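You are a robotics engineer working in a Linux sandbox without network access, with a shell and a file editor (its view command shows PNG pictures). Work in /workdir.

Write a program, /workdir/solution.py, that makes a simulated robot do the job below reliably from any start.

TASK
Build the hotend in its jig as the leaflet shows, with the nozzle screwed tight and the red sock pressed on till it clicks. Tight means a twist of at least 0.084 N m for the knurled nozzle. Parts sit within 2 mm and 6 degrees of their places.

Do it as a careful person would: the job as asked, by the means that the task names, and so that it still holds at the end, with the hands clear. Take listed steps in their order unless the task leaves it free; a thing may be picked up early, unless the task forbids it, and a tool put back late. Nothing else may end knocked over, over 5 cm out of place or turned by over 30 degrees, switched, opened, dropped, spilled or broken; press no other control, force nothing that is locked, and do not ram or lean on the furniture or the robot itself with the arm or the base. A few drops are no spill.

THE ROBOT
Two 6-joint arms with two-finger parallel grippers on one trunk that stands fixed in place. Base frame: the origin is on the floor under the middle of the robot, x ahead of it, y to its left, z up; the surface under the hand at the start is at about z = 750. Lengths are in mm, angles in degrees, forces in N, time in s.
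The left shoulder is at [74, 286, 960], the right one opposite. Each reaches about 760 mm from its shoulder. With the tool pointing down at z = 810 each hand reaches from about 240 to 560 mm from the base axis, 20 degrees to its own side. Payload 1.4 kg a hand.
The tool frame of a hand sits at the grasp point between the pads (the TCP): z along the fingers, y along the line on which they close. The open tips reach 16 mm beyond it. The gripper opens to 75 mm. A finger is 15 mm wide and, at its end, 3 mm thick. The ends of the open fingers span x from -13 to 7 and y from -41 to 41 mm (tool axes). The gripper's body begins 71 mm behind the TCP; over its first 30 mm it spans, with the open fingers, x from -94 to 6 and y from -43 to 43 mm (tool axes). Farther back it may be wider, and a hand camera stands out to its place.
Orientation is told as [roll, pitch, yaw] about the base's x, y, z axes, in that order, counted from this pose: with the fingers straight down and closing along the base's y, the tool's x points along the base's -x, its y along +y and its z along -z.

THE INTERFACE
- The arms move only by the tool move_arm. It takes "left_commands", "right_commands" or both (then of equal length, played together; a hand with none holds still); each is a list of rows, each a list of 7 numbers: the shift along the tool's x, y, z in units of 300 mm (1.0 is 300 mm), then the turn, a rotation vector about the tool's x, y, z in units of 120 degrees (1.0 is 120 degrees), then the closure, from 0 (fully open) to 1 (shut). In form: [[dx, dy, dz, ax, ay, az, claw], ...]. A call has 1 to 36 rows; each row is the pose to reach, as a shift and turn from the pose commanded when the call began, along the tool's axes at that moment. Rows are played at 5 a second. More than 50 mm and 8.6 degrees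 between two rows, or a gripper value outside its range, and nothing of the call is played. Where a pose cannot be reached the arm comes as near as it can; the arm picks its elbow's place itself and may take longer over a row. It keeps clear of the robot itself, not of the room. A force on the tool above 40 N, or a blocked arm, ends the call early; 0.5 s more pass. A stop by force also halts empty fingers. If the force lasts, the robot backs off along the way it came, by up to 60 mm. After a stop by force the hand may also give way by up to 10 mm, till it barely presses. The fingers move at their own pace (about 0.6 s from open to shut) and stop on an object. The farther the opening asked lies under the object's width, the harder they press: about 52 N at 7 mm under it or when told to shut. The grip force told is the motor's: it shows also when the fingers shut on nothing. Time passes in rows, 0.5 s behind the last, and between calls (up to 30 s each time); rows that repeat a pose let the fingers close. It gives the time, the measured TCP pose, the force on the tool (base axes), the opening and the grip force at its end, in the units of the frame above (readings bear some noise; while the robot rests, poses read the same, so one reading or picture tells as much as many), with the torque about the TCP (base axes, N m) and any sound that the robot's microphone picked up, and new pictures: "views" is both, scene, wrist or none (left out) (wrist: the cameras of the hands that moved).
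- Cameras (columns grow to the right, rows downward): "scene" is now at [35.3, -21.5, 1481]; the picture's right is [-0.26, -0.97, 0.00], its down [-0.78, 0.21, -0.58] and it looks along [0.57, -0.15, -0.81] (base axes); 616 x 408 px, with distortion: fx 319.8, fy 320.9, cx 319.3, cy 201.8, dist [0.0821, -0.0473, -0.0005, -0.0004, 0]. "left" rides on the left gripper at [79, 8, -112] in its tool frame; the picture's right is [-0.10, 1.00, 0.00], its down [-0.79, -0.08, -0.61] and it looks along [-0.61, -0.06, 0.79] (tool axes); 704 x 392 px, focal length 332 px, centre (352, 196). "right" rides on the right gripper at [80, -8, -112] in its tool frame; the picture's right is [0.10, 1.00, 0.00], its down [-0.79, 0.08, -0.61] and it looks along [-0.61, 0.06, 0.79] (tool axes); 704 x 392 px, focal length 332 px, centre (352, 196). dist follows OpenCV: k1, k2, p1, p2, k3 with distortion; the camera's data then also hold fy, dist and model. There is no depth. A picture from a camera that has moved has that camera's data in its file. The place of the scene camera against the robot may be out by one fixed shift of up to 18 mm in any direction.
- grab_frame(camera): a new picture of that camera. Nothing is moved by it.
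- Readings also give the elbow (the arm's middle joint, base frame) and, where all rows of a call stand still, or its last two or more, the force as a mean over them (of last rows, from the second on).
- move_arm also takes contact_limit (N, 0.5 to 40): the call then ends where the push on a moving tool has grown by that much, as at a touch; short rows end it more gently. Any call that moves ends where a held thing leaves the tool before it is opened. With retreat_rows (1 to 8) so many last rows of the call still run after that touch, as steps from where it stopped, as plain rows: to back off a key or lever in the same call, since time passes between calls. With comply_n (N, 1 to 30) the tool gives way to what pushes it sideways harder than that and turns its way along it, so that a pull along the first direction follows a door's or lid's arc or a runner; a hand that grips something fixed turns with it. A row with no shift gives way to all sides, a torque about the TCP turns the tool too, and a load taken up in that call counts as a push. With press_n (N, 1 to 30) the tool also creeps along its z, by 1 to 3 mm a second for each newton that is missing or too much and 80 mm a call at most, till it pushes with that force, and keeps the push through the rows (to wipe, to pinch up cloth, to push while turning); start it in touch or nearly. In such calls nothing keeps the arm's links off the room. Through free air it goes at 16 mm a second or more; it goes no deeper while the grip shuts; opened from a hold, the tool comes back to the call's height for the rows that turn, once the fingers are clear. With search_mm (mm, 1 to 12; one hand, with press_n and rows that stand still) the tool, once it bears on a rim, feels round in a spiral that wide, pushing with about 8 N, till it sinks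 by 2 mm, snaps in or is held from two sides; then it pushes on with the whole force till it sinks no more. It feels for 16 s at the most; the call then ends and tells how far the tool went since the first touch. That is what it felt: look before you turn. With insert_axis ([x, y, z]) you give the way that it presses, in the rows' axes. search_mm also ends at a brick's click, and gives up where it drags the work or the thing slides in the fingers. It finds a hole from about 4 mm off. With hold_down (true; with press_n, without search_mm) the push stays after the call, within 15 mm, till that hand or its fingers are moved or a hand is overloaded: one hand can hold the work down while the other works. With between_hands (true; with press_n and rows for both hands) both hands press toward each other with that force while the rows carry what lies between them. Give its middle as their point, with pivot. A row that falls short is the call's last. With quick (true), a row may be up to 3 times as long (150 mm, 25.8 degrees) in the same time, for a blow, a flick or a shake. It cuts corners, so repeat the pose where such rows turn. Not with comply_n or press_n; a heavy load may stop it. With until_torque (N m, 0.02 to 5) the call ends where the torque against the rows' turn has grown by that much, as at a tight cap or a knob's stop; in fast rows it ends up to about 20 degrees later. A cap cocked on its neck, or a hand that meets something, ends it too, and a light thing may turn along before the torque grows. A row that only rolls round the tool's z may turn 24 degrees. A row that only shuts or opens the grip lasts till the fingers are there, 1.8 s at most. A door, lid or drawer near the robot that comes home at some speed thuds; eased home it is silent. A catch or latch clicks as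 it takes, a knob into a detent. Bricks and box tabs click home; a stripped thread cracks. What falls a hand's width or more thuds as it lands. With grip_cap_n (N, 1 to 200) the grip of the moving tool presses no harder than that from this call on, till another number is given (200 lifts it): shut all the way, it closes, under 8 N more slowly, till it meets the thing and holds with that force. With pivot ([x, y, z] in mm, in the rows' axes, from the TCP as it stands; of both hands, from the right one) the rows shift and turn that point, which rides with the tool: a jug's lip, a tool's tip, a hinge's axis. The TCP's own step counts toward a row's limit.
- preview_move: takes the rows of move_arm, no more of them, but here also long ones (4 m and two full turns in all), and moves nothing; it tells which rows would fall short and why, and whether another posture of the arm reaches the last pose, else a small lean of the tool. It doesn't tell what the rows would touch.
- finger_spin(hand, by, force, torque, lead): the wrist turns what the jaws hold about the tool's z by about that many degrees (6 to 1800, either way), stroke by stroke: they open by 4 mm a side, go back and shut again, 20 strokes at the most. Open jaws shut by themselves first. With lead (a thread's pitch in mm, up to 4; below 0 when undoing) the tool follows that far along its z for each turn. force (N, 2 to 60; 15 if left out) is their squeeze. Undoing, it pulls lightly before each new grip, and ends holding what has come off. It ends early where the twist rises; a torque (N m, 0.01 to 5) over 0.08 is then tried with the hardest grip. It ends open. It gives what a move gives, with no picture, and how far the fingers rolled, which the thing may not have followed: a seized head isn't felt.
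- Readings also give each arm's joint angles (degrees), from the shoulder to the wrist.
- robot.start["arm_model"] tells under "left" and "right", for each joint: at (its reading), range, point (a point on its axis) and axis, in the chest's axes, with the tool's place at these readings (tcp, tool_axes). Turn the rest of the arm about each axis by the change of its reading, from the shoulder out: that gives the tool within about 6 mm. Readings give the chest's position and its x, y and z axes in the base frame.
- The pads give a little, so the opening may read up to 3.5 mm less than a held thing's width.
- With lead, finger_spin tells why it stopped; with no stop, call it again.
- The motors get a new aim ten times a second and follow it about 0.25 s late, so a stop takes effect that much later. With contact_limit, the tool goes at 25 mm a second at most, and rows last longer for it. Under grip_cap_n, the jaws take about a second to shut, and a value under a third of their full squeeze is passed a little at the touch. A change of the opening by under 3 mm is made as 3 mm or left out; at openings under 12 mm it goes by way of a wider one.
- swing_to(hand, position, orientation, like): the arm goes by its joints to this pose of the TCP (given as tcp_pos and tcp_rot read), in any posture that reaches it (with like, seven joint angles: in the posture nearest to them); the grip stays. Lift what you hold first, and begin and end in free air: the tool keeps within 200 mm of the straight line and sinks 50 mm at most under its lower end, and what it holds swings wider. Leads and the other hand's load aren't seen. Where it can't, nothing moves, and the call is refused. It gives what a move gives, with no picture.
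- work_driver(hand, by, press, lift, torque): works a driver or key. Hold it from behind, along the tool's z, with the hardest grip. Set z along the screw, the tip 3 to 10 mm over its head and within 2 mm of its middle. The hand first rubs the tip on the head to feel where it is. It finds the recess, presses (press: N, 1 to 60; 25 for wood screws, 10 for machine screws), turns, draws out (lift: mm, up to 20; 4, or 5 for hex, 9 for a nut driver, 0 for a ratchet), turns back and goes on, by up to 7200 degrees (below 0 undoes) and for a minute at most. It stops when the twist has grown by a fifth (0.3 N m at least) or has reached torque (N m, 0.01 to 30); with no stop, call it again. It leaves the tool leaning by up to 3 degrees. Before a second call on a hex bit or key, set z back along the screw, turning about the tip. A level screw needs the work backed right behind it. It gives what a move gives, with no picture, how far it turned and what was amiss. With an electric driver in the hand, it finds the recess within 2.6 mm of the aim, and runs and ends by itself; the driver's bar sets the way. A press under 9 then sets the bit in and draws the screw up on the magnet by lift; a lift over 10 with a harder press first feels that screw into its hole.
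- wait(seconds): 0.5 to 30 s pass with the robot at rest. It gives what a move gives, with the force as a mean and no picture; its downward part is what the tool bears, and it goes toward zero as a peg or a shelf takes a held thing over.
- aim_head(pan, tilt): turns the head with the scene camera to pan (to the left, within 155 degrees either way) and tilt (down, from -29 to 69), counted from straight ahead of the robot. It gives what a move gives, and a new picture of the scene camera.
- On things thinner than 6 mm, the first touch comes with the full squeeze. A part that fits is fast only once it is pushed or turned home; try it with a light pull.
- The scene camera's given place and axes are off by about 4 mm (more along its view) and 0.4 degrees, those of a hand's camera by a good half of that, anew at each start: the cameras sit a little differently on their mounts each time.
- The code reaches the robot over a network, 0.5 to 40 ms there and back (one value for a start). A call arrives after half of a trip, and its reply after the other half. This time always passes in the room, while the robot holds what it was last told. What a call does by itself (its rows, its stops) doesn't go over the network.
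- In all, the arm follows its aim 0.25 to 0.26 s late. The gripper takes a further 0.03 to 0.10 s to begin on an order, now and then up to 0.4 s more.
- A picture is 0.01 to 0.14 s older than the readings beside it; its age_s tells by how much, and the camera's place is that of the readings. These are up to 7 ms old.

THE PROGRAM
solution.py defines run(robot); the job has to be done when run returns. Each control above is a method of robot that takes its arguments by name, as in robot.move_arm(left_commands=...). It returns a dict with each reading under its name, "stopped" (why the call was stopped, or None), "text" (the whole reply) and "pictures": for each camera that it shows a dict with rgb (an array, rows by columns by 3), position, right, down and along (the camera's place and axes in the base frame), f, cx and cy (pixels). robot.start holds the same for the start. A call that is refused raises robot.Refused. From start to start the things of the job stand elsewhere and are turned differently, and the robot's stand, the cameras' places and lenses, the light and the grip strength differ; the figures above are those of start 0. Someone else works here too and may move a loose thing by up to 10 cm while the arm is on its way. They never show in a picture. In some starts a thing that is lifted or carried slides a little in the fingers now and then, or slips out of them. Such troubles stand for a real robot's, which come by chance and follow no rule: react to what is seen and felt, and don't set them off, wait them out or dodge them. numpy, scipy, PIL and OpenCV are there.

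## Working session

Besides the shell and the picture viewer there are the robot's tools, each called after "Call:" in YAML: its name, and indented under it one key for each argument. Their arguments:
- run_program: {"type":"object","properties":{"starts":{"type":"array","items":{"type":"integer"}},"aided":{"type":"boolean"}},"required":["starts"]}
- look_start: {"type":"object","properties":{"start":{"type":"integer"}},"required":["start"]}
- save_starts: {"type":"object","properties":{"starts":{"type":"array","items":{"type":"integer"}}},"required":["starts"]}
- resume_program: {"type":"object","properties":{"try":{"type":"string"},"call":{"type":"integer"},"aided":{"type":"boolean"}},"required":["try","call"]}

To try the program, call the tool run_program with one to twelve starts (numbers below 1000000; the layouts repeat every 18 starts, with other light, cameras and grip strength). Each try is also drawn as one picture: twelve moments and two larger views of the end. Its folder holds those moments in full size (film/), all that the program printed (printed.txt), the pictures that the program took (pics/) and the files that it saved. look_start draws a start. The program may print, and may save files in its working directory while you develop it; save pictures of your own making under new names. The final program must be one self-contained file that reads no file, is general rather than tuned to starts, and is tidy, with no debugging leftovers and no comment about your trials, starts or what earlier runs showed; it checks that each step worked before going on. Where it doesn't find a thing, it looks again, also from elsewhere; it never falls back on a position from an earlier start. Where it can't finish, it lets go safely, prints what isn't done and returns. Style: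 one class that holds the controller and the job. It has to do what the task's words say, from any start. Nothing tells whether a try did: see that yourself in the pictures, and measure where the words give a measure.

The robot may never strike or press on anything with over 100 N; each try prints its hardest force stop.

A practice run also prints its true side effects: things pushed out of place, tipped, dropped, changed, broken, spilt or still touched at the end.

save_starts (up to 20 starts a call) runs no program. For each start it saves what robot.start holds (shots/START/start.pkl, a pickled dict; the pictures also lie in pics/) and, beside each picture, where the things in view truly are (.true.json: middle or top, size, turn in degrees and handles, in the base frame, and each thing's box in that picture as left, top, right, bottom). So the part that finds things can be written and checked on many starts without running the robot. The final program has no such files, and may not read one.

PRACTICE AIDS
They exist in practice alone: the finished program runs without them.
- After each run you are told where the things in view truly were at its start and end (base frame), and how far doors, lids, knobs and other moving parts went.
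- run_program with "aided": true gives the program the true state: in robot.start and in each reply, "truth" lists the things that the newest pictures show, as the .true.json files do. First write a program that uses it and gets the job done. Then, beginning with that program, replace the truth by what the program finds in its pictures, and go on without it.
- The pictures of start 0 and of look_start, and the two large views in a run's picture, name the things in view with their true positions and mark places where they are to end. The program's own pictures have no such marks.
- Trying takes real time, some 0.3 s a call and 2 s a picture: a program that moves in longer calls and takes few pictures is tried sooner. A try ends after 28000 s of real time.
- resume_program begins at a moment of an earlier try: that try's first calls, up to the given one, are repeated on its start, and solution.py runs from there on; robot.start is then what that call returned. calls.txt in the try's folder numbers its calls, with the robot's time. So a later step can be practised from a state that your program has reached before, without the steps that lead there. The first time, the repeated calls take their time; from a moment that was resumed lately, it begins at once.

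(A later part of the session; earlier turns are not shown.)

```bash
cd /workdir && cat src/e_belief.py src/f_plan.py; cat lg.py dv.py ed.py
```

```text
from c_arm import *
from d_sight import *
from collections import namedtuple
from scipy.linalg import block_diag

DEGREE = np.pi / 180
# How well a shape fits (2 to 3 where it is there), the share of it in sight, its pose and the information on that.
Fit = namedtuple('Fit', 'score share seen evidence')


def spread(x, y, z, roll, pitch, yaw, axes=np.eye(3)):
    """Covariance of a pose, from standard deviations (mm, degrees) along and about the given axes."""
    root = block_diag(axes, axes * DEGREE) * [x, y, z, roll, pitch, yaw]
    return root @ root.T


def about(pivot, covariance):
    """The covariance of a pose, from that of a point which rides with it at `pivot` from its origin."""
    lever = np.eye(6)
    lever[:3, 3:] = np.cross(np.eye(3), pivot)
    return lever @ covariance @ lever.T


class Belief:
    """A Kalman filter over the arms' errors and the poses of things. A thing's pose is held against its
    parent: the room (None), a hand or another thing."""

    def __init__(self, stands):
        self.values, self.parents, self.covariance = {}, {}, np.zeros((0, 0))
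        self.joints, self.slack, self.flex = {}, dict.fromkeys(stands, np.zeros(6)), dict.fromkeys(stands, np.zeros(6))
        for hand, stand in stands.items():
            self.put((hand, 'stand'), stand, spread(2, 2, 1.5, 0.35, 0.35, 0))
            self.put((hand, 'offset'), np.zeros(6), np.diag(np.radians([0.7, 1.2, 1.2, 2, 2, 2]) ** 2))
            self.put((hand, 'sag'), np.radians([0, 0, -0.1, 1, 0.5, 0]), np.diag(np.radians([0, 0.15, 0.15, 0.5, 1, 0]) ** 2))

    def slot(self, key):
        return 6 * list(self.values).index(key) + np.arange(6)

    def put(self, key, value, covariance, parent=None):
        if key not in self.values:
            self.covariance = np.pad(self.covariance, (0, 6))
        self.values[key], self.parents[key] = value, parent
        self.covariance[self.slot(key)] = self.covariance[:, self.slot(key)] = 0
        self.loosen(key, covariance)

    def loosen(self, key, covariance):
        self.covariance[np.ix_(self.slot(key), self.slot(key))] += covariance

    def doubt_arm(self, hand):
        self.loosen((hand, 'offset'), np.diag(np.radians([0.3, 0.4, 0.4, 0.8, 0.8, 0.8]) ** 2))

    def arm_read(self, hand, joints):
        """Note new joint readings. The play in the joints is forgotten as far as they have moved."""
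        key, full = (hand, 'play'), np.radians([0.05, 0.08, 0.08, 0.22, 0.22, 0.2]) ** 2
        if key not in self.values:
            self.put(key, np.zeros(6), np.diag(full))
        else:
            keep = np.exp(-np.abs(joints - self.joints[hand]) / (3 * DEGREE))
            self.values[key] = self.values[key] * keep
            self.covariance[self.slot(key)] *= keep[:, None]
            self.covariance[:, self.slot(key)] *= keep
            self.loosen(key, np.diag(full * (1 - keep ** 2)))
            self.slack[hand] = np.clip(self.slack[hand] + self.joints[hand] - joints, -SLACK, SLACK)
        self.joints[hand] = joints

    def joint_error(self, hand, joints, values):
        return values[hand, 'offset'] + values[hand, 'play'] + values[hand, 'sag'] * gravity_load(hand, joints)

    def joints_for(self, hand, poses):
        """The joint readings (slack aside) at which the tool would truly be at these poses."""
        joints = solve(hand, inverse(self.values[hand, 'stand']) @ poses)
        return joints - self.joint_error(hand, joints if joints.ndim == 1 else self.joints[hand], self.values)

    def pose(self, key, values=None):
        """Where a hand's tool, a camera or a thing truly is."""
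        values = values or self.values
        if key is None:
            return np.eye(4)
        if key in SIDES:
            joints = self.joints[key] + self.slack[key] + self.flex[key] + self.joint_error(key, self.joints[key], values)
            return values[key, 'stand'] @ links(key, joints)[0]
        return self.pose(self.parents[key], values) @ values[key]

    def chain(self, key):
        if key in SIDES:
            return [(key, error) for error in ('stand', 'offset', 'sag', 'play')]
        return [] if key is None else [key] + self.chain(self.parents[key])

    def relative(self, key, base):
        """A pose against another, its Jacobian and its covariance."""
        def pose(values):
            return inverse(self.pose(base, values)) @ self.pose(key, values)

        here, jacobian = pose(self.values), np.zeros((6, len(self.covariance)))
        for entry in set(self.chain(key)) ^ set(self.chain(base)):
            for column, step in zip(self.slot(entry), np.eye(6) * 1e-4):
                jacobian[:, column] = offset(pose({**self.values, entry: self.stepped(entry, step)}), here) / 1e-4
        return here, jacobian, jacobian @ self.covariance @ jacobian.T

    def stepped(self, key, step):
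        value = self.values[key]
        return nudged(value, step) if value.ndim == 2 else value + step

    def learn(self, key, base, measured, evidence):
        """Take in a measurement of one pose against another, with its information matrix."""
        first, total = dict(self.values), np.zeros(len(self.covariance))
        for _ in range(2):
            here, jacobian, covariance = self.relative(key, base)
            gain = self.covariance @ jacobian.T @ np.linalg.solve(np.eye(6) + evidence @ covariance, evidence)
            total = gain @ (offset(measured, here) + jacobian @ total)
            self.values = first
            self.values = {entry: self.stepped(entry, total[self.slot(entry)]) for entry in first}
        self.covariance = self.covariance - gain @ jacobian @ self.covariance
        self.covariance = (self.covariance + self.covariance.T) / 2


def match(view, shape, expected, covariance, others, tries=24):
    """The best fit of a shape near its expected pose, by its edges and colours."""
    outline, unseen = view.outline(shape, expected, others), Fit(0.0, 0.0, expected, np.zeros((6, 6)))
    if len(outline[0]) < 20 or outline[3] < 0.25:
        return unseen
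    centre, covariance = apply(expected, shape.corners.mean(0)), covariance + spread(*[0.8] * 6)
    sideways = np.linalg.svd(centre[None])[2][1:]
    lever = np.c_[sideways, np.cross(centre - expected[:3, 3], sideways)]
    lateral = lever @ covariance @ lever.T
    reach = 3 * np.sqrt(np.linalg.eigvalsh(lateral)[-1]) * view.focal / centre[2] + 2
    rest = covariance - covariance @ lever.T @ np.linalg.solve(lateral + np.eye(2) * 1e-3, lever @ covariance)
    sizes, axes = np.linalg.eigh(rest)
    steps = np.random.default_rng(0).normal(size=(tries, 6)) * np.sqrt(np.abs(sizes)) @ axes.T * 1.3
    guesses = []
    for step in [np.zeros(6), *steps]:
        pose = nudged(expected, step)
        score, shift = view.slide(outline, pose, reach)
        guesses.append((score, frame(rotation=shift) @ pose))
    certainty, fits = np.linalg.inv(covariance), []
    blur = np.std([view.project(apply(nudged(expected, step), outline[0])) for step in steps], 0).mean()
    for _, pose in sorted(guesses, key=lambda guess: -guess[0])[:3]:
        pose, _, _, met = refine([(view, outline)], pose, expected, certainty, np.geomspace(np.clip(blur, 1.5, 6), 0.8, 4), 24)
        away = offset(pose, expected)
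        fits.append((met - 0.003 * away @ certainty @ away, pose))
    pose = max(fits, key=lambda fit: fit[0])[1]
    outline = view.outline(shape, pose, others)
    if len(outline[0]) < 20:
        return unseen
    pose = refine([(view, outline)], pose, expected, certainty, (1.5, 1, 0.8), 32)[0]
    pose, evidence, pull, met = refine([(view, outline)], pose, expected, certainty, (0.8, 0.7))
    evidence = evidence + np.linalg.inv(spread(*[100] * 6))
    measured = nudged(pose, np.linalg.solve(evidence, pull))
    ray = np.linalg.svd(centre[None])[2].T
    depth = 0.1 * centre[2] ** 2 / view.focal / np.ptp(shape.corners, axis=0).max() + 0.001 * centre[2]
    evidence = np.linalg.inv(np.linalg.inv(evidence) + spread(depth, 0.1, 0.1, 0.15, 0.3, 0.3, ray))
    return Fit(met + view.plainness(outline, pose) + 0.2 * outline[3], outline[3], measured, evidence)


def match_fingers(views, expected, covariance):
    """The tool's pose against its camera and the information on it, from the fingers' silhouettes."""
    sights = []
    for view in views:
        points, along, sides, _ = view.outline(view.fingers, expected, [], 400)
        rim = (sides.min(1) < 0) & (points[:, 2] > -38)
        sights.append((view, (points[rim], along[rim], sides[rim])))
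    certainty, fits = np.linalg.inv(covariance), []
    for depth in np.arange(-12, 12.1, 1.5):
        for view, outline in sights:
            pose = shifted(expected, Z * depth)
            pose = frame(rotation=view.slide(outline, pose, 12)[1]) @ pose
            fits.append(refine(sights, pose, expected, certainty, (2, 1.2, 0.8, 0.7)))
    pose, evidence, pull, _ = max(fits, key=lambda fit: fit[3])
    return nudged(pose, np.linalg.solve(evidence, pull)), np.linalg.inv(np.linalg.inv(evidence) + spread(*[0.15] * 6))
from e_search import *

OPENING = 75.0
# support, seat: the part it sits on and where. entry, short, proud: how far above the seat it first meets a rim, is
# let go and comes to rest. ways: equal ways round. grips: closing direction, width and point on the part.
# bites: how far the fingertips reach past that point. squeeze: the grip force.
Part = namedtuple('Part', 'support seat entry short proud ways grips bites squeeze')
PARTS = {
    'cooler': Part('jig', (0, 7.9, 15.5), 12, 0, 0, 2, [(0, 22, (0, 0, 38)), (90, 28, (0, 0, 38))], (7, 4), 25),
    'shroud': Part('cooler', (0, -7.05, 15.4), 32, 0, 0, 1, [(a, 37, (0, 3, 20)) for a in (90, 270)], (8, 4), 20),
    'fan': Part('shroud', (0, -12.7, 2.7), 26, 9, 0, 1,
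                [(a, w, (0, 0, 24)) for a, w in ((0, 10), (90, 30), (180, 10), (270, 30))], (5, 3), 15),
    'ring': Part('cooler', (0, 0, 44.5), 3.5, 0, 0, 36, [(0, 18, (0, 0, 6))], (3.5, 2), 20),
    'core': Part('ring', (0, 0, 6), 4, 0, 0, 36, [(0, 20, (0, 0, 10.5))], (5, 3), 25),
    'nozzle': Part('core', (0, 0, -14.3), 30.1, 10, 6, 36, [(0, 12.6, (0, 0, 34.5))], (3.5, 2), 40),
    'sock': Part('core', (0, 0, 5.8), 19, 5, 1, 36, [(0, 26, (0, 0, 15))], (7, 4), 5),
}
Grasp = namedtuple('Grasp', 'pose width gap cost')


def hand_pose(position, yaw=0.0, pitch=0.0):
    """A tool pose: fingers down, leaned by `pitch` about the closing line, then turned about the vertical."""
    return frame(position, turn(Z, yaw) @ turn(Y, pitch) @ DOWN)


def finger_points(width):
    heights = np.array([16, 12, 7, 1, -5, -11, -20, -30, -42, -52])
    back, thick = (np.interp(-heights, [-16, 11, 42, 62], sizes) for sizes in ([-7.5, -30, -62, -90], [2.9, 7.6, 20.4, 27]))
    return np.concatenate([np.c_[6.2 + (back - 6.2) * share, side * (width / 2 + thick * out), heights] for side in (1, -1)
                           for share, out in ((0, 0), (0, 1), (0.33, 0.7), (0.67, 0.4), (1, 0.2))])


def lattice(*sides):
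    return np.stack(np.meshgrid(*sides), -1).reshape(-1, len(sides))


BODY = np.r_[lattice(np.linspace(-94, 6, 5), np.linspace(-45, 45, 5), [-64, -100]),
             lattice([20, 45], [0], [-118]), lattice([72, 100], [-22, 0, 22], [-108, -142])]


def grasps_of(name):
    part, corners, grasps = PARTS[name], SHAPES[name].corners, []
    for direction, width, point in part.grips:
        for pitch in range(-160, 161, 5):
            for rank, bite in enumerate(part.bites):
                pose = hand_pose(point, direction, pitch) @ frame([2, 0, bite - 16])
                x, y, z = apply(inverse(pose), corners).T
                if not ((np.abs(y) > width / 2 + 1) & (z < 18) & (x < 6.5) & (x > 0.9 * z - 23)).any():
                    grasps += [Grasp(pose, width, gap, 0.5 * rank + cost) for gap, cost in ((12, 0), (6, 0.7))]
    return grasps


def ways_round(name, pose):
    """The poses in which a part looks the same as in this one."""
    ways = PARTS[name].ways
    return np.array([pose @ upright(0 * Z, yaw) for yaw in np.arange(ways) * 360 / ways])


def stages_of(name, terrain):
    """Poses on the free bench before the tray in which a part can be put down, each with a price for its risk."""
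    spots = lattice(np.arange(260, np.clip(terrain.tray[0] - 105, 300, 370), 30), np.arange(-200, 201, 40), [BENCH])
    rings = circle(1, 0)[None] * np.array([0, 15, 30, 45])[:, None, None]
    blocked = np.array([terrain.above(spot + rings, 3).min() < -1 for spot in spots])
    spots = [spots[(np.linalg.norm(spots[:, :2] - [330, y], axis=1) + 1000 * blocked).argmin()] for y in (-50, 50)]
    return [(shifted(pose, spot), 3 if k else 0) for spot in spots
            for k, rest in enumerate(LOOKS[name].rests[:3]) for pose in resting(name, rest, 20)]


class Terrain:
    """What the hand has to keep clear of: the known things as a height map, and the gear behind them as a wall."""
    CORNER, SIZE, MARGINS = np.array([100, -600]), (1200, 700), (0, 1, 3, 7)

    def __init__(self, poses, without):
        self.tray, self.jig = (poses.get(name, frame(X * 400))[:3, 3] for name in FLOORS)
        heights = np.full(self.SIZE, BENCH, np.float32)
        heights[:, int(self.tray[0] + 70 - self.CORNER[0]):] = BENCH + 5
        triangles = [triangle for name, pose in poses.items() if name not in without
                     for triangle in apply(pose, SHAPES[name].triangles)]
        for triangle in sorted(triangles, key=lambda triangle: triangle[:, 2].max()):
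            cv2.fillConvexPoly(heights, np.int32((triangle[:, :2] - self.CORNER) * 8), float(triangle[:, 2].max()), shift=3)
        self.heights = [cv2.dilate(heights, cv2.getStructuringElement(cv2.MORPH_ELLIPSE, (2 * m + 1,) * 2)) for m in self.MARGINS]

    def above(self, points, level=0):
        """How far points lie above the map, as widened by the margin of that level."""
        cells = np.clip((points[..., :2] - self.CORNER + 0.5).astype(int), 0, np.array(self.SIZE[::-1]) - 1)
        return points[..., 2] - self.heights[level][cells[..., 1], cells[..., 0]]

    def before_wall(self, points):
        lean = np.maximum(points[..., 2] - BENCH - 55, 0) * 0.45
        wall = np.where(np.abs(points[..., 1] - self.jig[1]) < 100, max(self.tray[0], self.jig[0]), self.tray[0]) + 62
        wall = wall + np.where(np.abs(points[..., 1] - self.tray[1]) < 110, np.minimum(lean, 35), lean)
        return np.where(points[..., 2] < BENCH + 30, 30, wall - points[..., 0])

    def cost(self, hand, poses, joints, widths):
        """A price for holding the tool at each of these poses; about 10 and more where it would touch."""
        def placed(points):
            return points @ poses[:, :3, :3].transpose(0, 2, 1) + poses[:, None, :3, 3]

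        shut = finger_points(0)
        tips = placed(shut + (finger_points(1) - shut) * widths[:, None, None])
        wrist = spins(Z, SIDES[hand] * joints[:, 0]) @ spins(Y, joints[:, 1:4].sum(1) - np.pi)
        motor = placed(-TCP_FROM_WRIST[None]) + lattice([-30, 105], [-30, 30], [-33, 45]) @ wrist.transpose(0, 2, 1)
        body = np.concatenate([placed(BODY), motor], 1)
        cost = 0
        for level, (weight, need) in enumerate(((4, 0.3), (1, 0.8), (0.4, 1.3))):
            cost = cost + weight * np.clip(need - self.above(tips, level).min(1), 0, 4)
        lowest, nearest = self.above(body, 3).min(1), self.before_wall(np.concatenate([body, tips], 1)).min(1)
        trunk = np.where((np.abs(body[..., 1]) < 220) & (body[..., 2] < 950), 185 - body[..., 0], 0).max(1)
        return cost + (np.maximum(trunk, 0) / 6) ** 2 + (np.maximum(12 - lowest, 0) / 4) ** 2 + (np.maximum(15 - nearest, 0) / 10) ** 2
"brief log: python lg.py run start [from to]"
import sys,re
f=f'/workdir/runs/{int(sys.argv[1]):03d}_start{sys.argv[2]}/log.txt'; L=open(f).read().split('\n')
if len(sys.argv)>3:
    a,b=int(sys.argv[3]),int(sys.argv[4]); n=0
    for l in L:
        m=re.match(r'\s*#(\d+)',l); n=int(m.group(1)) if m else n
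        if a<=n<=b: print(re.sub(r' +',' ',l).replace('[ ','[')[:200])
else:
    out=''; n=0
    for l in L:
        m=re.match(r'\s*#(\d+)',l); n=int(m.group(1)) if m else n
        if 'ERR' in l: out+=' %d:'%n+','.join(l.split('[')[1].strip(' ]').split()[:3])
        elif not m and l.strip() and 'CHECKP' not in l: out+='\n#%d '%n+re.sub(r' +',' ',l)[:200]
        elif m and l.startswith('#') and re.search(r'g=\d+\s+(\{.*?\})?\s*[a-zA-Z]',l): out+='\n'+l.split()[0]+' '+re.sub(r'.*g=\d+\s+(\{.*?\})?\s*','',l)[:150]+'\n'
    print(out)
"dev helpers"
import sys; sys.path.insert(0,'/workdir/src')
from g_job import *
import pickle,time,glob,copy
np.set_printoptions(precision=2,suppress=True,linewidth=200)
def d6(v): return np.r_[v[:3],np.degrees(v[3:])]
def looks(run,s):
    d=glob.glob(f'/workdir/runs/{int(run):03d}_start{s}')[0]; L=pickle.load(open(d+'/looks.pkl','rb'))
    F=sorted([f for f in glob.glob(d+'/pics/*.png') if '/000_' not in f and 'scene' not in f],key=lambda f:int(f.split('/')[-1].split('_')[0]))
    for l,f in zip(L[::-1],F[::-1]): l['file']=f
    for l in L:
        if 'belief' in l and not hasattr(l['belief'],'flex'): l['belief'].flex=dict.fromkeys(SIDES,np.zeros(6))
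    return L
def byn(run,s): return {l['n']:l for l in looks(run,s)}
def view(l):
    v=View({**l['pic'],'rgb':cv2.imread(l['file'])[:,:,::-1]},l['white']); v.hand=l['hand']; v.camera=(v.hand,'camera'); v.fingers=fingers(l['width']); return v
COL=dict(tray=(255,255,0),jig=(0,255,255),cooler=(255,0,255),shroud=(0,255,0),fan=(0,128,255),ring=(0,0,255),core=(255,128,0),nozzle=(255,255,255),sock=(0,255,255))
def show(l,z=1,fits=None,crop=None,gamma=.8):
    v=view(l); im=cv2.resize((255*(v.rgb[:,:,::-1]/255.)**gamma).astype(np.uint8),None,fx=z,fy=z,interpolation=cv2.INTER_CUBIC); T=[]
    for name,sc,P in {f[0]:f for f in (l['fits'] if fits is None else fits)}.values():
        U=(v.trace(v.outline(SHAPES[name],P,[],400),P)[1]+.5)*z
        for u in U: cv2.circle(im,(int(u[0]),int(u[1])),0,COL[name])
        if len(U): T.append((f'{name[:3]}{sc:.2f}',U.mean(0),COL[name]))
    im=np.ascontiguousarray(im[::-1,::-1])
    for t,u,c in T: cv2.putText(im,t,(int(im.shape[1]-u[0])+8,int(im.shape[0]-u[1]-12)),0,.4,c,1)
    if crop: im=np.ascontiguousarray(im[int(crop[1]*z):int(crop[3]*z),int(crop[0]*z):int(crop[2]*z)])
    cv2.putText(im,str(l['n']),(3,14),0,0.5,(0,255,255),1); return im
def grid(ims,w=2):
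    h,ww=max(i.shape[0] for i in ims),max(i.shape[1] for i in ims); ims=[np.pad(i,((0,h-i.shape[0]),(0,ww-i.shape[1]),(0,0))) for i in ims]; ims+=[0*ims[0]]*(-len(ims)%w)
    cv2.imwrite('/workdir/v/a.png',np.vstack([np.hstack(ims[i:i+w]) for i in range(0,len(ims),w)]))
if __name__=='__main__':
    L=byn(sys.argv[1],sys.argv[2]); N=[int(a) for a in sys.argv[3:] if a.isdigit()]
    if '-z' in sys.argv: grid([show(L[n],2,crop=(232,110,472,330)) for n in N],3)
    else: grid([show(L[n]) for n in N])
import re
def sub(f,a,b):
    s=open(f).read(); assert s.count(a)==1,(f,a,s.count(a)); open(f,'w').write(s.replace(a,b))
def between(f,a,b,new):
    s=open(f).read(); i=s.index(a); j=s.index(b,i) if b else len(s); open(f,'w').write(s[:i]+new+s[j:])
J,P,S,B,D='src/g_job.py','src/f_plan.py','src/e_search.py','src/e_belief.py','devjob.py'
```

Call:
run_program:
  starts: [3,7,5,8]
  aided: true

```text
start 3: the program ran to its end; ended at 977 s after 561 calls; force stops 0; side effects: none; picture: runs/030_start3/film.png
truly, at the start (base frame, mm): hotend jig middle [486.0, -222.0, 772.0], turned 26.0 degrees; finned cooler middle [479.0, -120.0, 779.0], turned -90.0 degrees; fan shroud middle [479.0, -57.0, 767.0], turned -90.0 degrees; small fan middle [479.0, 0.0, 769.0], turned -90.0 degrees; insulator ring middle [463.0, 50.0, 759.0], turned -90.0 degrees; heater core middle [507.0, 73.0, 762.0], turned 146.0 degrees; knurled nozzle middle [439.0, 156.0, 761.0], turned -75.0 degrees; silicone sock middle [482.0, 145.0, 765.0], turned 100.0 degrees; rough bracket middle [470.0, 470.0, 771.0], turned -90.0 degrees; reflow hot plate start button middle [502.0, 525.0, 778.0], slid to -0.0 (shut 0.0, open 3.0); pasted board middle [475.0, 350.0, 756.0],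 turned -86.0 degrees; battery cell middle [470.0, 275.0, 759.0], turned 0.0 degrees; battery cell middle [460.0, 240.0, 759.0], turned 0.0 degrees; cell charger test button middle [580.0, 390.0, 775.0], slid to -0.0 (shut 0.0, open 3.0); hotend tray middle [479.0, 5.0, 763.0], turned -90.0 degrees; leaflet middle [626.0, -265.0, 919.0], turned -90.0 degrees
truly, at the end (base frame, mm): hotend jig middle [486.0, -222.0, 772.0], turned 26.0 degrees; finned cooler middle [482.0, -215.0, 790.0], turned -153.0 degrees; fan shroud middle [486.0, -221.0, 795.0], turned 27.0 degrees; small fan middle [492.0, -233.0, 799.0], turned 27.0 degrees; insulator ring middle [483.0, -215.0, 815.0], turned -157.0 degrees; knurled nozzle middle [482.0, -215.0, 824.0], turned -122.0 degrees; silicone sock middle [482.0, -215.0, 833.0], turned 30.0 degrees; rough bracket middle [470.0, 470.0, 771.0], turned -90.0 degrees; pasted board middle [475.0, 350.0, 756.0], turned -86.0 degrees; reflow hot plate start button middle [502.0, 525.0, 778.0], slid to -0.0 (shut 0.0, open 3.0); battery cell middle [470.0, 275.0, 759.0], turned 0.0 degrees; battery cell middle [460.0, 240.0, 759.0], turned 0.0 degrees; soldering iron middle [575.0, -490.0, 789.0], turned -90.0 degrees; cell charger test button middle [580.0, 390.0, 775.0], slid to -0.0 (shut 0.0, open 3.0); iron rest middle [550.0, -490.0, 774.0], turned -90.0 degrees; soldering iron cord middle [556.0, -428.0, 756.0]
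truly, parts that move: reflow hot plate start button slides from 0 (shut) to 3 (open) mm: -0 at the start, -0 to -0 on the way, -0 at the end; cell charger test button slides from 0 (shut) to 3 (open) mm: -0 at the start, -0 to -0 on the way, -0 at the end; test fan turns from 0 (shut) to 360 (open) degrees: 0 at the start, 0 to 0 on the way, 0 at the end; bench power supply output button slides from 0 (shut) to 3 (open) mm: -0 at the start, -0 to -0 on the way, -0 at the end; bench power supply volts dial turns from 0 (shut) to 180 (open) degrees: 0 at the start, 0 to 0 on the way, 0 at the end; insert press knob slides from 0 (shut) to 75 (open) mm: -0 at the start, -0 to -0 on the way, -0 at the end; bench power supply power switch turns from -7 (shut) to 7 (open) degrees: -7 at the start, -7 to -7 on the way, -7 at the end; fume extractor power switch turns from -7 (shut) to 7 (open) degrees: -7 at the start, -7 to -7 on the way, -7 at the end
calls 561 real 2785 cpu 223 setbacks 1 left []

start 7: the program ran to its end; ended at 4510 s after 2212 calls; force stops 0; side effects: none; picture: runs/030_start7/film.png
truly, at the start (base frame, mm): hotend jig middle [485.0, -265.0, 772.0], turned -45.0 degrees; finned cooler middle [526.0, -140.0, 778.0], turned 77.0 degrees; fan shroud middle [529.0, -57.0, 767.0], turned -90.0 degrees; small fan middle [529.0, 0.0, 769.0], turned -90.0 degrees; insulator ring middle [513.0, 50.0, 759.0], turned -90.0 degrees; heater core middle [472.0, 83.0, 760.0], turned 20.0 degrees; knurled nozzle middle [557.0, 54.0, 760.0], turned -78.0 degrees; silicone sock middle [545.0, 141.0, 765.0], turned -90.0 degrees; rough bracket middle [520.0, 470.0, 771.0], turned -90.0 degrees; leaflet middle [676.0, -265.0, 919.0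], turned -90.0 degrees; pasted board middle [525.0, 350.0, 756.0], turned -86.0 degrees; reflow hot plate start button middle [552.0, 525.0, 778.0], slid to -0.0 (shut 0.0, open 3.0); battery cell middle [520.0, 275.0, 759.0], turned 0.0 degrees; hotend tray middle [529.0, 5.0, 763.0], turned -90.0 degrees; battery cell middle [510.0, 240.0, 759.0], turned 0.0 degrees; soldering iron cord middle [606.0, -428.0, 756.0]
truly, at the end (base frame, mm): hotend jig middle [485.0, -265.0, 772.0], turned -55.0 degrees; finned cooler middle [491.0, -261.0, 790.0], turned 124.0 degrees; fan shroud middle [486.0, -264.0, 795.0], turned -55.0 degrees; small fan middle [476.0, -272.0, 799.0], turned -55.0 degrees; insulator ring middle [491.0, -260.0, 815.0], turned -146.0 degrees; heater core middle [492.0, -260.0, 824.0], turned -38.0 degrees; knurled nozzle middle [491.0, -261.0, 824.0], turned -43.0 degrees; silicone sock middle [551.0, 139.0, 765.0], turned -91.0 degrees; leaflet middle [676.0, -265.0, 919.0], turned -90.0 degrees; soldering iron cord middle [606.0, -428.0, 756.0]; soldering iron middle [625.0, -490.0, 789.0], turned -90.0 degrees; iron rest middle [600.0, -490.0, 774.0], turned -90.0 degrees; hotend tray middle [533.0, 3.0, 763.0], turned -91.0 degrees; rough bracket middle [520.0, 470.0, 771.0], turned -90.0 degrees; insert press knob middle [716.0, -20.0, 980.0], slid to -0.0 (shut 0.0, open 75.0); pasted board middle [525.0, 350.0, 756.0], turned -86.0 degrees
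truly, parts that move: reflow hot plate start button slides from 0 (shut) to 3 (open) mm: -0 at the start, -0 to -0 on the way, -0 at the end; test fan turns from 0 (shut) to 360 (open) degrees: 0 at the start, 0 to 0 on the way, 0 at the end; bench power supply output button slides from 0 (shut) to 3 (open) mm: -0 at the start, -0 to -0 on the way, -0 at the end; bench power supply volts dial turns from 0 (shut) to 180 (open) degrees: 0 at the start, 0 to 0 on the way, 0 at the end; insert press knob slides from 0 (shut) to 75 (open) mm: -0 at the start, -0 to -0 on the way, -0 at the end; bench power supply power switch turns from -7 (shut) to 7 (open) degrees: -7 at the start, -7 to -7 on the way, -7 at the end; heat insert press power switch turns from -7 (shut) to 7 (open) degrees: -7 at the start, -7 to -7 on the way, -7 at the end; fume extractor power switch turns from -7 (shut) to 7 (open) degrees: -7 at the start, -7 to -7 on the way, -7 at the end
calls 2212 real 17953 cpu 762 setbacks 7 left ['screw', 'sock', 'press']

start 5: the program ran to its end; ended at 1394 s after 825 calls; force stops 0; side effects: none; picture: runs/030_start5/film.png
truly, at the start (base frame, mm): hotend jig middle [438.0, -274.0, 772.0], turned 163.0 degrees; finned cooler middle [435.0, -174.0, 779.0], turned -89.0 degrees; fan shroud middle [433.0, -111.0, 767.0], turned -89.0 degrees; small fan middle [432.0, -54.0, 769.0], turned -89.0 degrees; insulator ring middle [414.0, -5.0, 759.0], turned -89.0 degrees; heater core middle [465.0, 30.0, 762.0], turned -166.0 degrees; knurled nozzle middle [479.0, 109.0, 762.0], turned 180.0 degrees; silicone sock middle [444.0, 87.0, 765.0], turned -89.0 degrees; rough bracket middle [420.0, 420.0, 771.0], turned -90.0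 degrees; reflow hot plate start button middle [452.0, 475.0, 778.0], slid to -0.0 (shut 0.0, open 3.0); leaflet middle [576.0, -315.0, 919.0], turned -90.0 degrees; pasted board middle [425.0, 300.0, 756.0], turned -86.0 degrees; battery cell middle [420.0, 225.0, 759.0], turned 0.0 degrees; cell charger test button middle [530.0, 340.0, 775.0], slid to -0.0 (shut 0.0, open 3.0); battery cell middle [410.0, 190.0, 759.0], turned 0.0 degrees; hotend tray middle [432.0, -49.0, 763.0], turned -89.0 degrees
truly, at the end (base frame, mm): hotend jig middle [438.0, -274.0, 772.0], turned 163.0 degrees; finned cooler middle [436.0, -282.0, 790.0], turned -16.0 degrees; fan shroud middle [437.0, -275.0, 795.0], turned 163.0 degrees; small fan middle [441.0, -263.0, 799.0], turned 163.0 degrees; insulator ring middle [436.0, -282.0, 815.0], turned -152.0 degrees; knurled nozzle middle [436.0, -282.0, 824.0], turned -132.0 degrees; silicone sock middle [436.0, -282.0, 833.0], turned -155.0 degrees; rough bracket middle [420.0, 420.0, 771.0], turned -90.0 degrees; reflow hot plate start button middle [452.0, 475.0, 778.0], slid to -0.0 (shut 0.0, open 3.0); pasted board middle [425.0, 300.0, 756.0], turned -86.0 degrees; soldering iron middle [525.0, -540.0, 789.0], turned -90.0 degrees; battery cell middle [420.0, 225.0, 759.0], turned 0.0 degrees; soldering iron cord middle [506.0, -478.0, 756.0]; iron rest middle [500.0, -540.0, 774.0], turned -90.0 degrees; leaflet middle [576.0, -315.0, 919.0], turned -90.0 degrees; battery cell middle [410.0, 190.0, 759.0], turned 0.0 degrees
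truly, parts that move: reflow hot plate start button slides from 0 (shut) to 3 (open) mm: -0 at the start, -0 to -0 on the way, -0 at the end; cell charger test button slides from 0 (shut) to 3 (open) mm: -0 at the start, -0 to -0 on the way, -0 at the end; insert press knob slides from 0 (shut) to 75 (open) mm: -0 at the start, -0 to -0 on the way, -0 at the end; test fan turns from 0 (shut) to 360 (open) degrees: 0 at the start, 0 to 0 on the way, 0 at the end; bench power supply output button slides from 0 (shut) to 3 (open) mm: -0 at the start, -0 to -0 on the way, -0 at the end; bench power supply volts dial turns from 0 (shut) to 180 (open) degrees: 0 at the start, 0 to 0 on the way, 0 at the end; bench power supply power switch turns from -7 (shut) to 7 (open) degrees: -7 at the start, -7 to -7 on the way, -7 at the end; heat insert press power switch turns from -7 (shut) to 7 (open) degrees: -7 at the start, -7 to -7 on the way, -7 at the end
calls 825 real 3915 cpu 367 setbacks 2 left []

start 8: the program ran to its end; ended at 726 s after 482 calls; force stops 2, the hardest at 40 N; side effects: he tray is still touched; picture: runs/030_start8/film.png
truly, at the start (base frame, mm): hotend jig middle [535.0, -284.0, 772.0], turned -148.0 degrees; finned cooler middle [473.0, -87.0, 774.0], turned 168.0 degrees; fan shroud middle [529.0, -57.0, 767.0], turned -90.0 degrees; small fan middle [529.0, 0.0, 769.0], turned -90.0 degrees; insulator ring middle [513.0, 50.0, 759.0], turned -90.0 degrees; heater core middle [505.0, 186.0, 760.0], turned 174.0 degrees; knurled nozzle middle [503.0, 95.0, 761.0], turned -8.0 degrees; silicone sock middle [545.0, 141.0, 765.0], turned -90.0 degrees; rough bracket middle [520.0, 470.0, 771.0], turned -90.0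 degrees; pasted board middle [525.0, 350.0, 756.0], turned -86.0 degrees; reflow hot plate start button middle [552.0, 525.0, 778.0], slid to -0.0 (shut 0.0, open 3.0); battery cell middle [520.0, 275.0, 759.0], turned 0.0 degrees; battery cell middle [510.0, 240.0, 759.0], turned 0.0 degrees; leaflet middle [676.0, -265.0, 919.0], turned -90.0 degrees; hotend tray middle [529.0, 5.0, 763.0], turned -90.0 degrees; cell charger test button middle [630.0, 390.0, 775.0], slid to -0.0 (shut 0.0, open 3.0)
truly, at the end (base frame, mm): hotend jig middle [535.0, -284.0, 772.0], turned -148.0 degrees; finned cooler middle [539.0, -291.0, 790.0], turned 32.0 degrees; fan shroud middle [535.0, -285.0, 795.0], turned -148.0 degrees; small fan middle [529.0, -274.0, 799.0], turned -148.0 degrees; insulator ring middle [539.0, -291.0, 815.0], turned 0.0 degrees; heater core middle [538.0, -291.0, 824.0], turned 20.0 degrees; knurled nozzle middle [517.0, 55.0, 759.0], turned -124.0 degrees; silicone sock middle [563.0, 101.0, 765.0], turned -96.0 degrees; hotend tray middle [542.0, -37.0, 763.0], turned -90.0 degrees; test fan middle [619.0, 190.0, 792.0], turned to 0.0 degrees (shut 0.0, open 360.0); battery cell middle [510.0, 240.0, 759.0], turned 0.0 degrees; battery cell middle [520.0, 275.0, 759.0], turned 0.0 degrees; bench power supply volts dial middle [699.0, 222.0, 825.0], turned to 0.0 degrees (shut 0.0, open 180.0); bench power supply power switch middle [703.0, 240.0, 778.0], turned to -7.0 degrees (shut -7.0, open 7.0); insert press knob middle [716.0, -20.0, 980.0], slid to -0.0 (shut 0.0, open 75.0); heat insert press power switch middle [840.0, -60.0, 830.0], turned to -7.0 degrees (shut -7.0, open 7.0)
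truly, parts that move: reflow hot plate start button slides from 0 (shut) to 3 (open) mm: -0 at the start, -0 to -0 on the way, -0 at the end; cell charger test button slides from 0 (shut) to 3 (open) mm: -0 at the start, -0 to -0 on the way, -0 at the end; test fan turns from 0 (shut) to 360 (open) degrees: 0 at the start, 0 to 0 on the way, 0 at the end; bench power supply volts dial turns from 0 (shut) to 180 (open) degrees: 0 at the start, 0 to 0 on the way, 0 at the end; insert press knob slides from 0 (shut) to 75 (open) mm: -0 at the start, -0 to -0 on the way, -0 at the end; bench power supply output button slides from 0 (shut) to 3 (open) mm: -0 at the start, -0 to -0 on the way, -0 at the end; bench power supply power switch turns from -7 (shut) to 7 (open) degrees: -7 at the start, -7 to -7 on the way, -7 at the end; heat insert press power switch turns from -7 (shut) to 7 (open) degrees: -7 at the start, -7 to -7 on the way, -7 at the end
calls 482 real 1878 cpu 227 setbacks 7 left ['nozzle', 'screw', 'sock', 'press']
```

```bash
cd /workdir; python3 lg.py 30 3 | cut -c1-250; echo; python3 lg.py 30 8 | cut -c1-250
```

```text
#30 STEP cooler #30
#38 PLAN cooler right [3.4 0.2 0.2 0. ] w28+12 [ 2. -20. -0.] [-62. -20. -0.] 0s
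#49 STEP cooler held #49
#49 PLAN cooler right [3.2 0. 0.2 0. ] w28+12 [ 2. -20. 0.] [-62. -21. 1.] 0s 61:-0.9,0.3,5.7 62:-1.,0.4,0.7
#67 SEATED cooler jig est [0. 0.3 0.6] true [ -0.5 8. 790. ] 766.0 tilt 0 yaw -180.0
#67 STEP shroud #67
#75 PLAN shroud right [7.5 1.4 2.6 0. ] w37+12 [ 1. -20. 0.] [118. -20. -0.] 0s
#87 STEP shroud held #87
#87 PLAN shroud right [6.3 0. 2.8 0. ] w37+12 [ 1. -20. -0.] [118. -20. 0.] 0s 97:1.,-1.4,29.3 98:0.9,-0.9,29.1 103:0.2,0.4,25.4 105:-0.3,0.1,18.8 106:0.2,0.1,13.5 107:-0.2,0.3,6.5 108:0.1,0.3,0.5
#113 SEATED shroud cooler est [0.2 0.1 0. ] true [ 0.4 0.9 795. ] 781.0 tilt 0 yaw 1.0
#113 STEP fan #113
#121 PLAN fan right [6.4 0.3 3.2 0. ] w30+12 [ 1. -21. 1.] [118. -20. -0.] 0s
#135 STEP fan held #135
#135 PLAN fan right [6.6 0. 3.6 0. ] w30+12 [ 1. -21. 1.] [118. -21. 0.] 0s 145:0.1,0.4,20.2 146:0.1,-0.2,13.5 147:-0.4,-0.5,8.2
#152 SEATED fan shroud est [-0.2 0.2 0.1] true [ -0.3 -12.1 799. ] 784.0 tilt 1 yaw 0.0
#152 STEP ring #152
#161 PLAN ring right [5.4 1.4 0.5 0. ] w18+12 [ 32. -26. -1.] [-22. -25. 0.] 0s
#175 STEP ring held #175
#175 PLAN ring right [3.8 0. 0.3 0. ] w18+12 [ 10. -27. -0.] [-32. -26. -1.] 0s 185:-0.1,-0.1,-0.8
#190 SEATED ring cooler est [0. 0.2 0. ] true [ -0.1 8.9 815. ] 810.0 tilt 0 yaw 178.0
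#190 STEP core #190
#199 PLAN core right [4.4 0.8 0.6 0. ] w20+12 [-12. -39. 3.] [-32. -39. 0.] 0s
#213 STEP core held #213
#213 PLAN core right [3.7 0. 0.7 0. ] w20+12 [ 7. -39. 3.] [-33. -40. 1.] 0s 226:2.7,0.9,4.9 229:2.6,1.2,5. 234:0.2,-0.5,4. 238:4.2,1.3,4. 244:1.2,-0.5,4.9 248:4.1,0.1,4.9 252:-0.6,-0.,4.6 256:6.3,1.7,4.6 261:2.6,3.3,4.7 266:4.5,-1.,4.6
#267 PRINT Setback: the core does not go in
#269 STEP core held #269
#269 PLAN core right [6.9 0. 0.7 3.3] w20+12 [ 31. -39. -0.] [ 90. -40. 0.] STAGE [320. 40. 750.] 6s
#284 SEATED ring cooler est [ 0.6 -0.4 -0.5] true [ 0.4 7.6 815. ] 810.0 tilt 0 yaw -179.0
#284 STEP core #284
#292 PLAN core right [3.3 0.1 0.2 0. ] w20+12 [ 60. -15. -1.] [ 32. -15. -2.] 0s
#304 STEP core held #304
#304 PLAN core right [3.2 0. 0.2 0. ] w20+12 [ 49. -15. -0.] [ 22. -15. -2.] 0s 316:0.3,0.,-0.7
#321 SEATED core ring est [ 0.1 -0. -0.7] true [ -0.5 8. 824. ] 816.0 tilt 0 yaw -175.0
#321 STEP nozzle #321
#330 PLAN nozzle left [10.3 1.3 0.1 5.4] w12.6+12 [-65. -8. -7.] [-60. -17. -0.] STAGE [302.6 -9.9 752.6] 5s
#343 STEP nozzle held #343
#343 PLAN nozzle left [9.1 0. 0.1 5.4] w12.6+12 [-67. -8. -2.] [-59. -19. -0.] STAGE [302.6 -9.9 752.6] 5s
#352 STEP nozzle #352
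#361 PLAN nozzle right [5.4 1.3 1.1 0. ] w12.6+12 [-63. 32. -0.] [ 54. -50. -2.] 0s
#374 STEP nozzle held #374
#374 PLAN nozzle right [4.1 0. 1.1 0. ] w12.6+12 [-64. 32. -1.] [ 53. -49. -1.] 0s 384:-1.6,0.7,23.4 385:-1.8,-1.1,16.2 386:-1.4,0.2,10.4
#391 SEATED nozzle core est [-0.5 0.2 6.6] true [ 0.4 7.6 830. ] 808.0 tilt 0 yaw -109.0
#391 STEP screw #391
#391 STROKE right -5 98 -76
#491 stopped in row 22 (right hand): the torque grew by the amount asked; the commanded pose is now the measured one stopped in row 22 (right hand): the to

#499 stopped in row 3 (right hand): the torque grew by the amount asked; the commanded pose is now the measured one stopped in row 3 (right hand): the torq

#502 STEP sock #502
#510 PLAN sock right [4.1 0.6 0.5 0. ] w26+12 [ 55. -36. -1.] [-15. -34. 1.] 0s
#524 STEP sock held #524
#524 PLAN sock right [3.5 0. 0.5 0. ] w26+12 [ 45. -35. -0.] [-15. -35. 0.] 0s 537:-0.9,-0.8,12.2 538:0.4,-0.6,6.1 540:0.4,-0.4,1.7
#545 SEATED sock core est [-0.2 0.1 1.3] true [ -1. 7.1 834. ] 823.0 tilt 0 yaw 4.0
#545 STEP press #545
#558 heard: snap



#30 STEP cooler #30
#38 PLAN cooler right [3.3 0.2 0.2 0. ] w28+12 [ 79. -15. -0.] [-57. -15. 0.] 0s
#52 STEP cooler held #52
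#52 PLAN cooler right [3.2 0. 0.2 0. ] w28+12 [ 79. -15. 0.] [-58. -15. 0.] 0s 64:0.4,-0.5,11.9 68:0.3,0.,11.7 74:-2.7,-1.,12.7 78:1.2,-0.5,12.5 83:-0.5,1.,3.8 84:-0.7,0.1,0.8
#89 SEATED cooler jig est [ 0. -0.3 0.5] true [ 0.3 8.1 790. ] 766.0 tilt 0 yaw -180.0
#89 STEP shroud #89
#98 PLAN shroud right [3.5 0.3 0.3 0. ] w37+12 [ 1. -25. -0.] [-57. -25. 0.] 0s
#110 STEP shroud held #110
#110 PLAN shroud right [3.3 0. 0.3 0. ] w37+12 [ 1. -25. -0.] [-57. -25. 0.] 0s 122:0.1,1.,26.4 123:-0.5,-0.3,20.5 124:-0.3,-0.5,15.9 125:-0.6,1.,9.2 126:-0.6,0.3,3.2 127:-0.6,-0.2,0.2
#132 SEATED shroud cooler est [ 0.2 0.2 -0.1] true [ 0.5 0.8 795. ] 781.0 tilt 0 yaw 0.0
#132 STEP fan #132
#141 PLAN fan right [3.6 0.3 0.3 0. ] w30+12 [ -0. -26. 1.] [-57. -25. -0.] 0s
#156 STEP fan held #156
#156 PLAN fan right [3.3 0. 0.3 0. ] w30+12 [ 1. -26. -0.] [-57. -26. -0.] 0s 167:-1.1,0.2,20.4 168:-0.8,0.3,19. 171:0.3,0.4,15.3 173:0.7,0.3,9.6
#178 SEATED fan shroud est [-0. 0.1 -0. ] true [ -0.2 -11.7 799. ] 784.0 tilt 1 yaw -1.0
#178 STEP ring #178
#187 PLAN ring right [4.9 1.2 0.3 0. ] w18+12 [ 33. -22. -1.] [-47. -20. 0.] 0s
#200 STEP ring held #200
#200 PLAN ring right [3.7 0. 0.2 0. ] w18+12 [ 32. -22. -1.] [-47. -21. -0.] 0s 210:-1.3,-0.1,1.7 213:0.7,0.7,4.4 219:0.7,2.,2.4
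#233 SEATED ring None est [-0.6 -1.3 1.6] true [ 0.4 4.5 817. ] 809.0 tilt 16 yaw -21.0
#233 PRINT Setback: the ring does not sit in its place
#236 STEP ring #236
#242 PLAN ring right [3.8 0.4 0.4 0. ] w18+12 [-58. -14. 3.] [103. 5. -0.] 0s
#253 STEP ring held #253
#253 PLAN ring right [4.6 0. 1.6 0. ] w18+12 [-48. -15. -1.] [113. 7. -0.] 0s 264:-0.2,0.2,-0.8
#269 SEATED ring cooler est [ 0.4 -0.4 -1.2] true [ 0.3 8.1 815. ] 810.0 tilt 0 yaw 151.0
#269 STEP core #269
#278 PLAN core left [11.7 0.1 0.1 8.4] w20+12 [-95. -10. 0.] [-40. -10. 0.] STAGE [326.9 -45.8 760. ] 6s
#292 STEP core held #292
#292 PLAN core left [11.5 0. 0.1 8.4] w20+12 [-96. -10. 2.] [-40. -11. -0.] STAGE [326.9 -45.8 760. ] 6s
#301 STEP core #301
#310 PLAN core right [5.4 0.9 1.6 0. ] w20+12 [140. 25. 0.] [-58. -58. 0.] 0s
#321 STEP core held #321
#321 PLAN core right [4.5 0. 1.5 0. ] w20+12 [140. 25. -1.] [-57. -58. -0.] 0s 332:0.5,-1.5,5. 336:3.8,-0.5,5.5 342:-0.3,0.6,0.3
#347 SEATED core ring est [ 0.1 -0.1 0.6] true [ 1.2 7.5 824. ] 816.0 tilt 0 yaw 168.0
#347 STEP nozzle #347
#356 PLAN nozzle right [29.7 19.3 1.3 4.9] w12.6+6 [157. 22. -37.] [-40. 33. 0.] STAGE [346.6 -62.3 752.6] 6s
#367 PRINT Setback: the fingers did not close on the nozzle as meant
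#370 STEP nozzle #370
#379 PLAN nozzle left [30.8 21.8 0.5 5. ] w12.6+12 [ -4. -22. -2.] [-60. -32. 0.] STAGE [302.6 -9.9 752.6] 5s
#391 PRINT Setback: the fingers did not close on the nozzle as meant
#394 STEP nozzle #394
#402 PLAN nozzle left [30.3 21.8 0.5 5. ] w12.6+12 [-11. -22. -2.] [-40. -22. -0.] STAGE [293.4 -17.7 752.6] 6s
#414 PRINT Setback: the fingers did not close on the nozzle as meant
#417 STEP nozzle #417
#425 PLAN nozzle left [30.5 21.8 0.3 5. ] w12.6+12 [ -8. -20. -1.] [-60. -27. 0.] STAGE [302.6 -9.9 752.6] 6s
#436 stopped in row 2 (left hand): the force on the tool passed its limit at 40 N (the readings are from after the stop); the commanded pose is now the mea

#436 PRINT Setback: the arm was stopped: stopped in row 2 (left hand): the force on the tool passed its limit at 40 N (the readings are from after the stop); the commanded pose is now the measured one
#437 stops so far: 1, the hardest at 40 N

#438 stops so far: 1, the hardest at 40 N

#439 stops so far: 1, the hardest at 40 N

#439 STEP nozzle #439
#440 stops so far: 1, the hardest at 40 N

#441 stops so far: 1, the hardest at 40 N

#442 stops so far: 1, the hardest at 40 N

#444 stops so far: 1, the hardest at 40 N

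#445 stops so far: 1, the hardest at 40 N

#446 stops so far: 1, the hardest at 40 N

#447 PLAN nozzle left [12.6 3.3 0.1 5. ] w12.6+6 [ -8. -13. 11.] [-40. -17. -0.] STAGE [293.4 -17.7 752.6] 6s
#448 stops so far: 1, the hardest at 40 N

#449 stops so far: 1, the hardest at 40 N

#450 stops so far: 1, the hardest at 40 N

#452 stops so far: 1, the hardest at 40 N

#453 stops so far: 1, the hardest at 40 N

#454 stops so far: 1, the hardest at 40 N

#456 stops so far: 1, the hardest at 40 N

#457 stops so far: 1, the hardest at 40 N

#458 stops so far: 1, the hardest at 40 N

#459 stopped in row 2 (left hand): the force on the tool passed its limit at 40 N (the readings are from after the stop); the commanded pose is now the mea

#459 PRINT Setback: the arm was stopped: stopped in row 2 (left hand): the force on the tool passed its limit at 40 N (the readings are from after the stop); the commanded pose is now the measured one
#460 stops so far: 2, the hardest at 40 N

#461 stops so far: 2, the hardest at 40 N

#462 stops so far: 2, the hardest at 40 N

#462 STEP nozzle #462
#463 stops so far: 2, the hardest at 40 N

#464 stops so far: 2, the hardest at 40 N

#465 stops so far: 2, the hardest at 40 N

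#467 stops so far: 2, the hardest at 40 N

#468 stops so far: 2, the hardest at 40 N

#469 stops so far: 2, the hardest at 40 N

#470 PLAN nozzle left [29.9 21.8 0.1 5. ] w12.6+12 [-11. -18. -3.] [-40. -17. -0.] STAGE [293.4 -17.7 752.6] 6s
#471 stops so far: 2, the hardest at 40 N

#472 stops so far: 2, the hardest at 40 N

#473 stops so far: 2, the hardest at 40 N

#475 stops so far: 2, the hardest at 40 N

#476 stops so far: 2, the hardest at 40 N

#477 stops so far: 2, the hardest at 40 N

#479 stops so far: 2, the hardest at 40 N

#480 stops so far: 2, the hardest at 40 N

#481 stops so far: 2, the hardest at 40 N

#482 stops so far: 2, the hardest at 40 N

#482 PRINT Setback: the fingers did not close on the nozzle as meant
```

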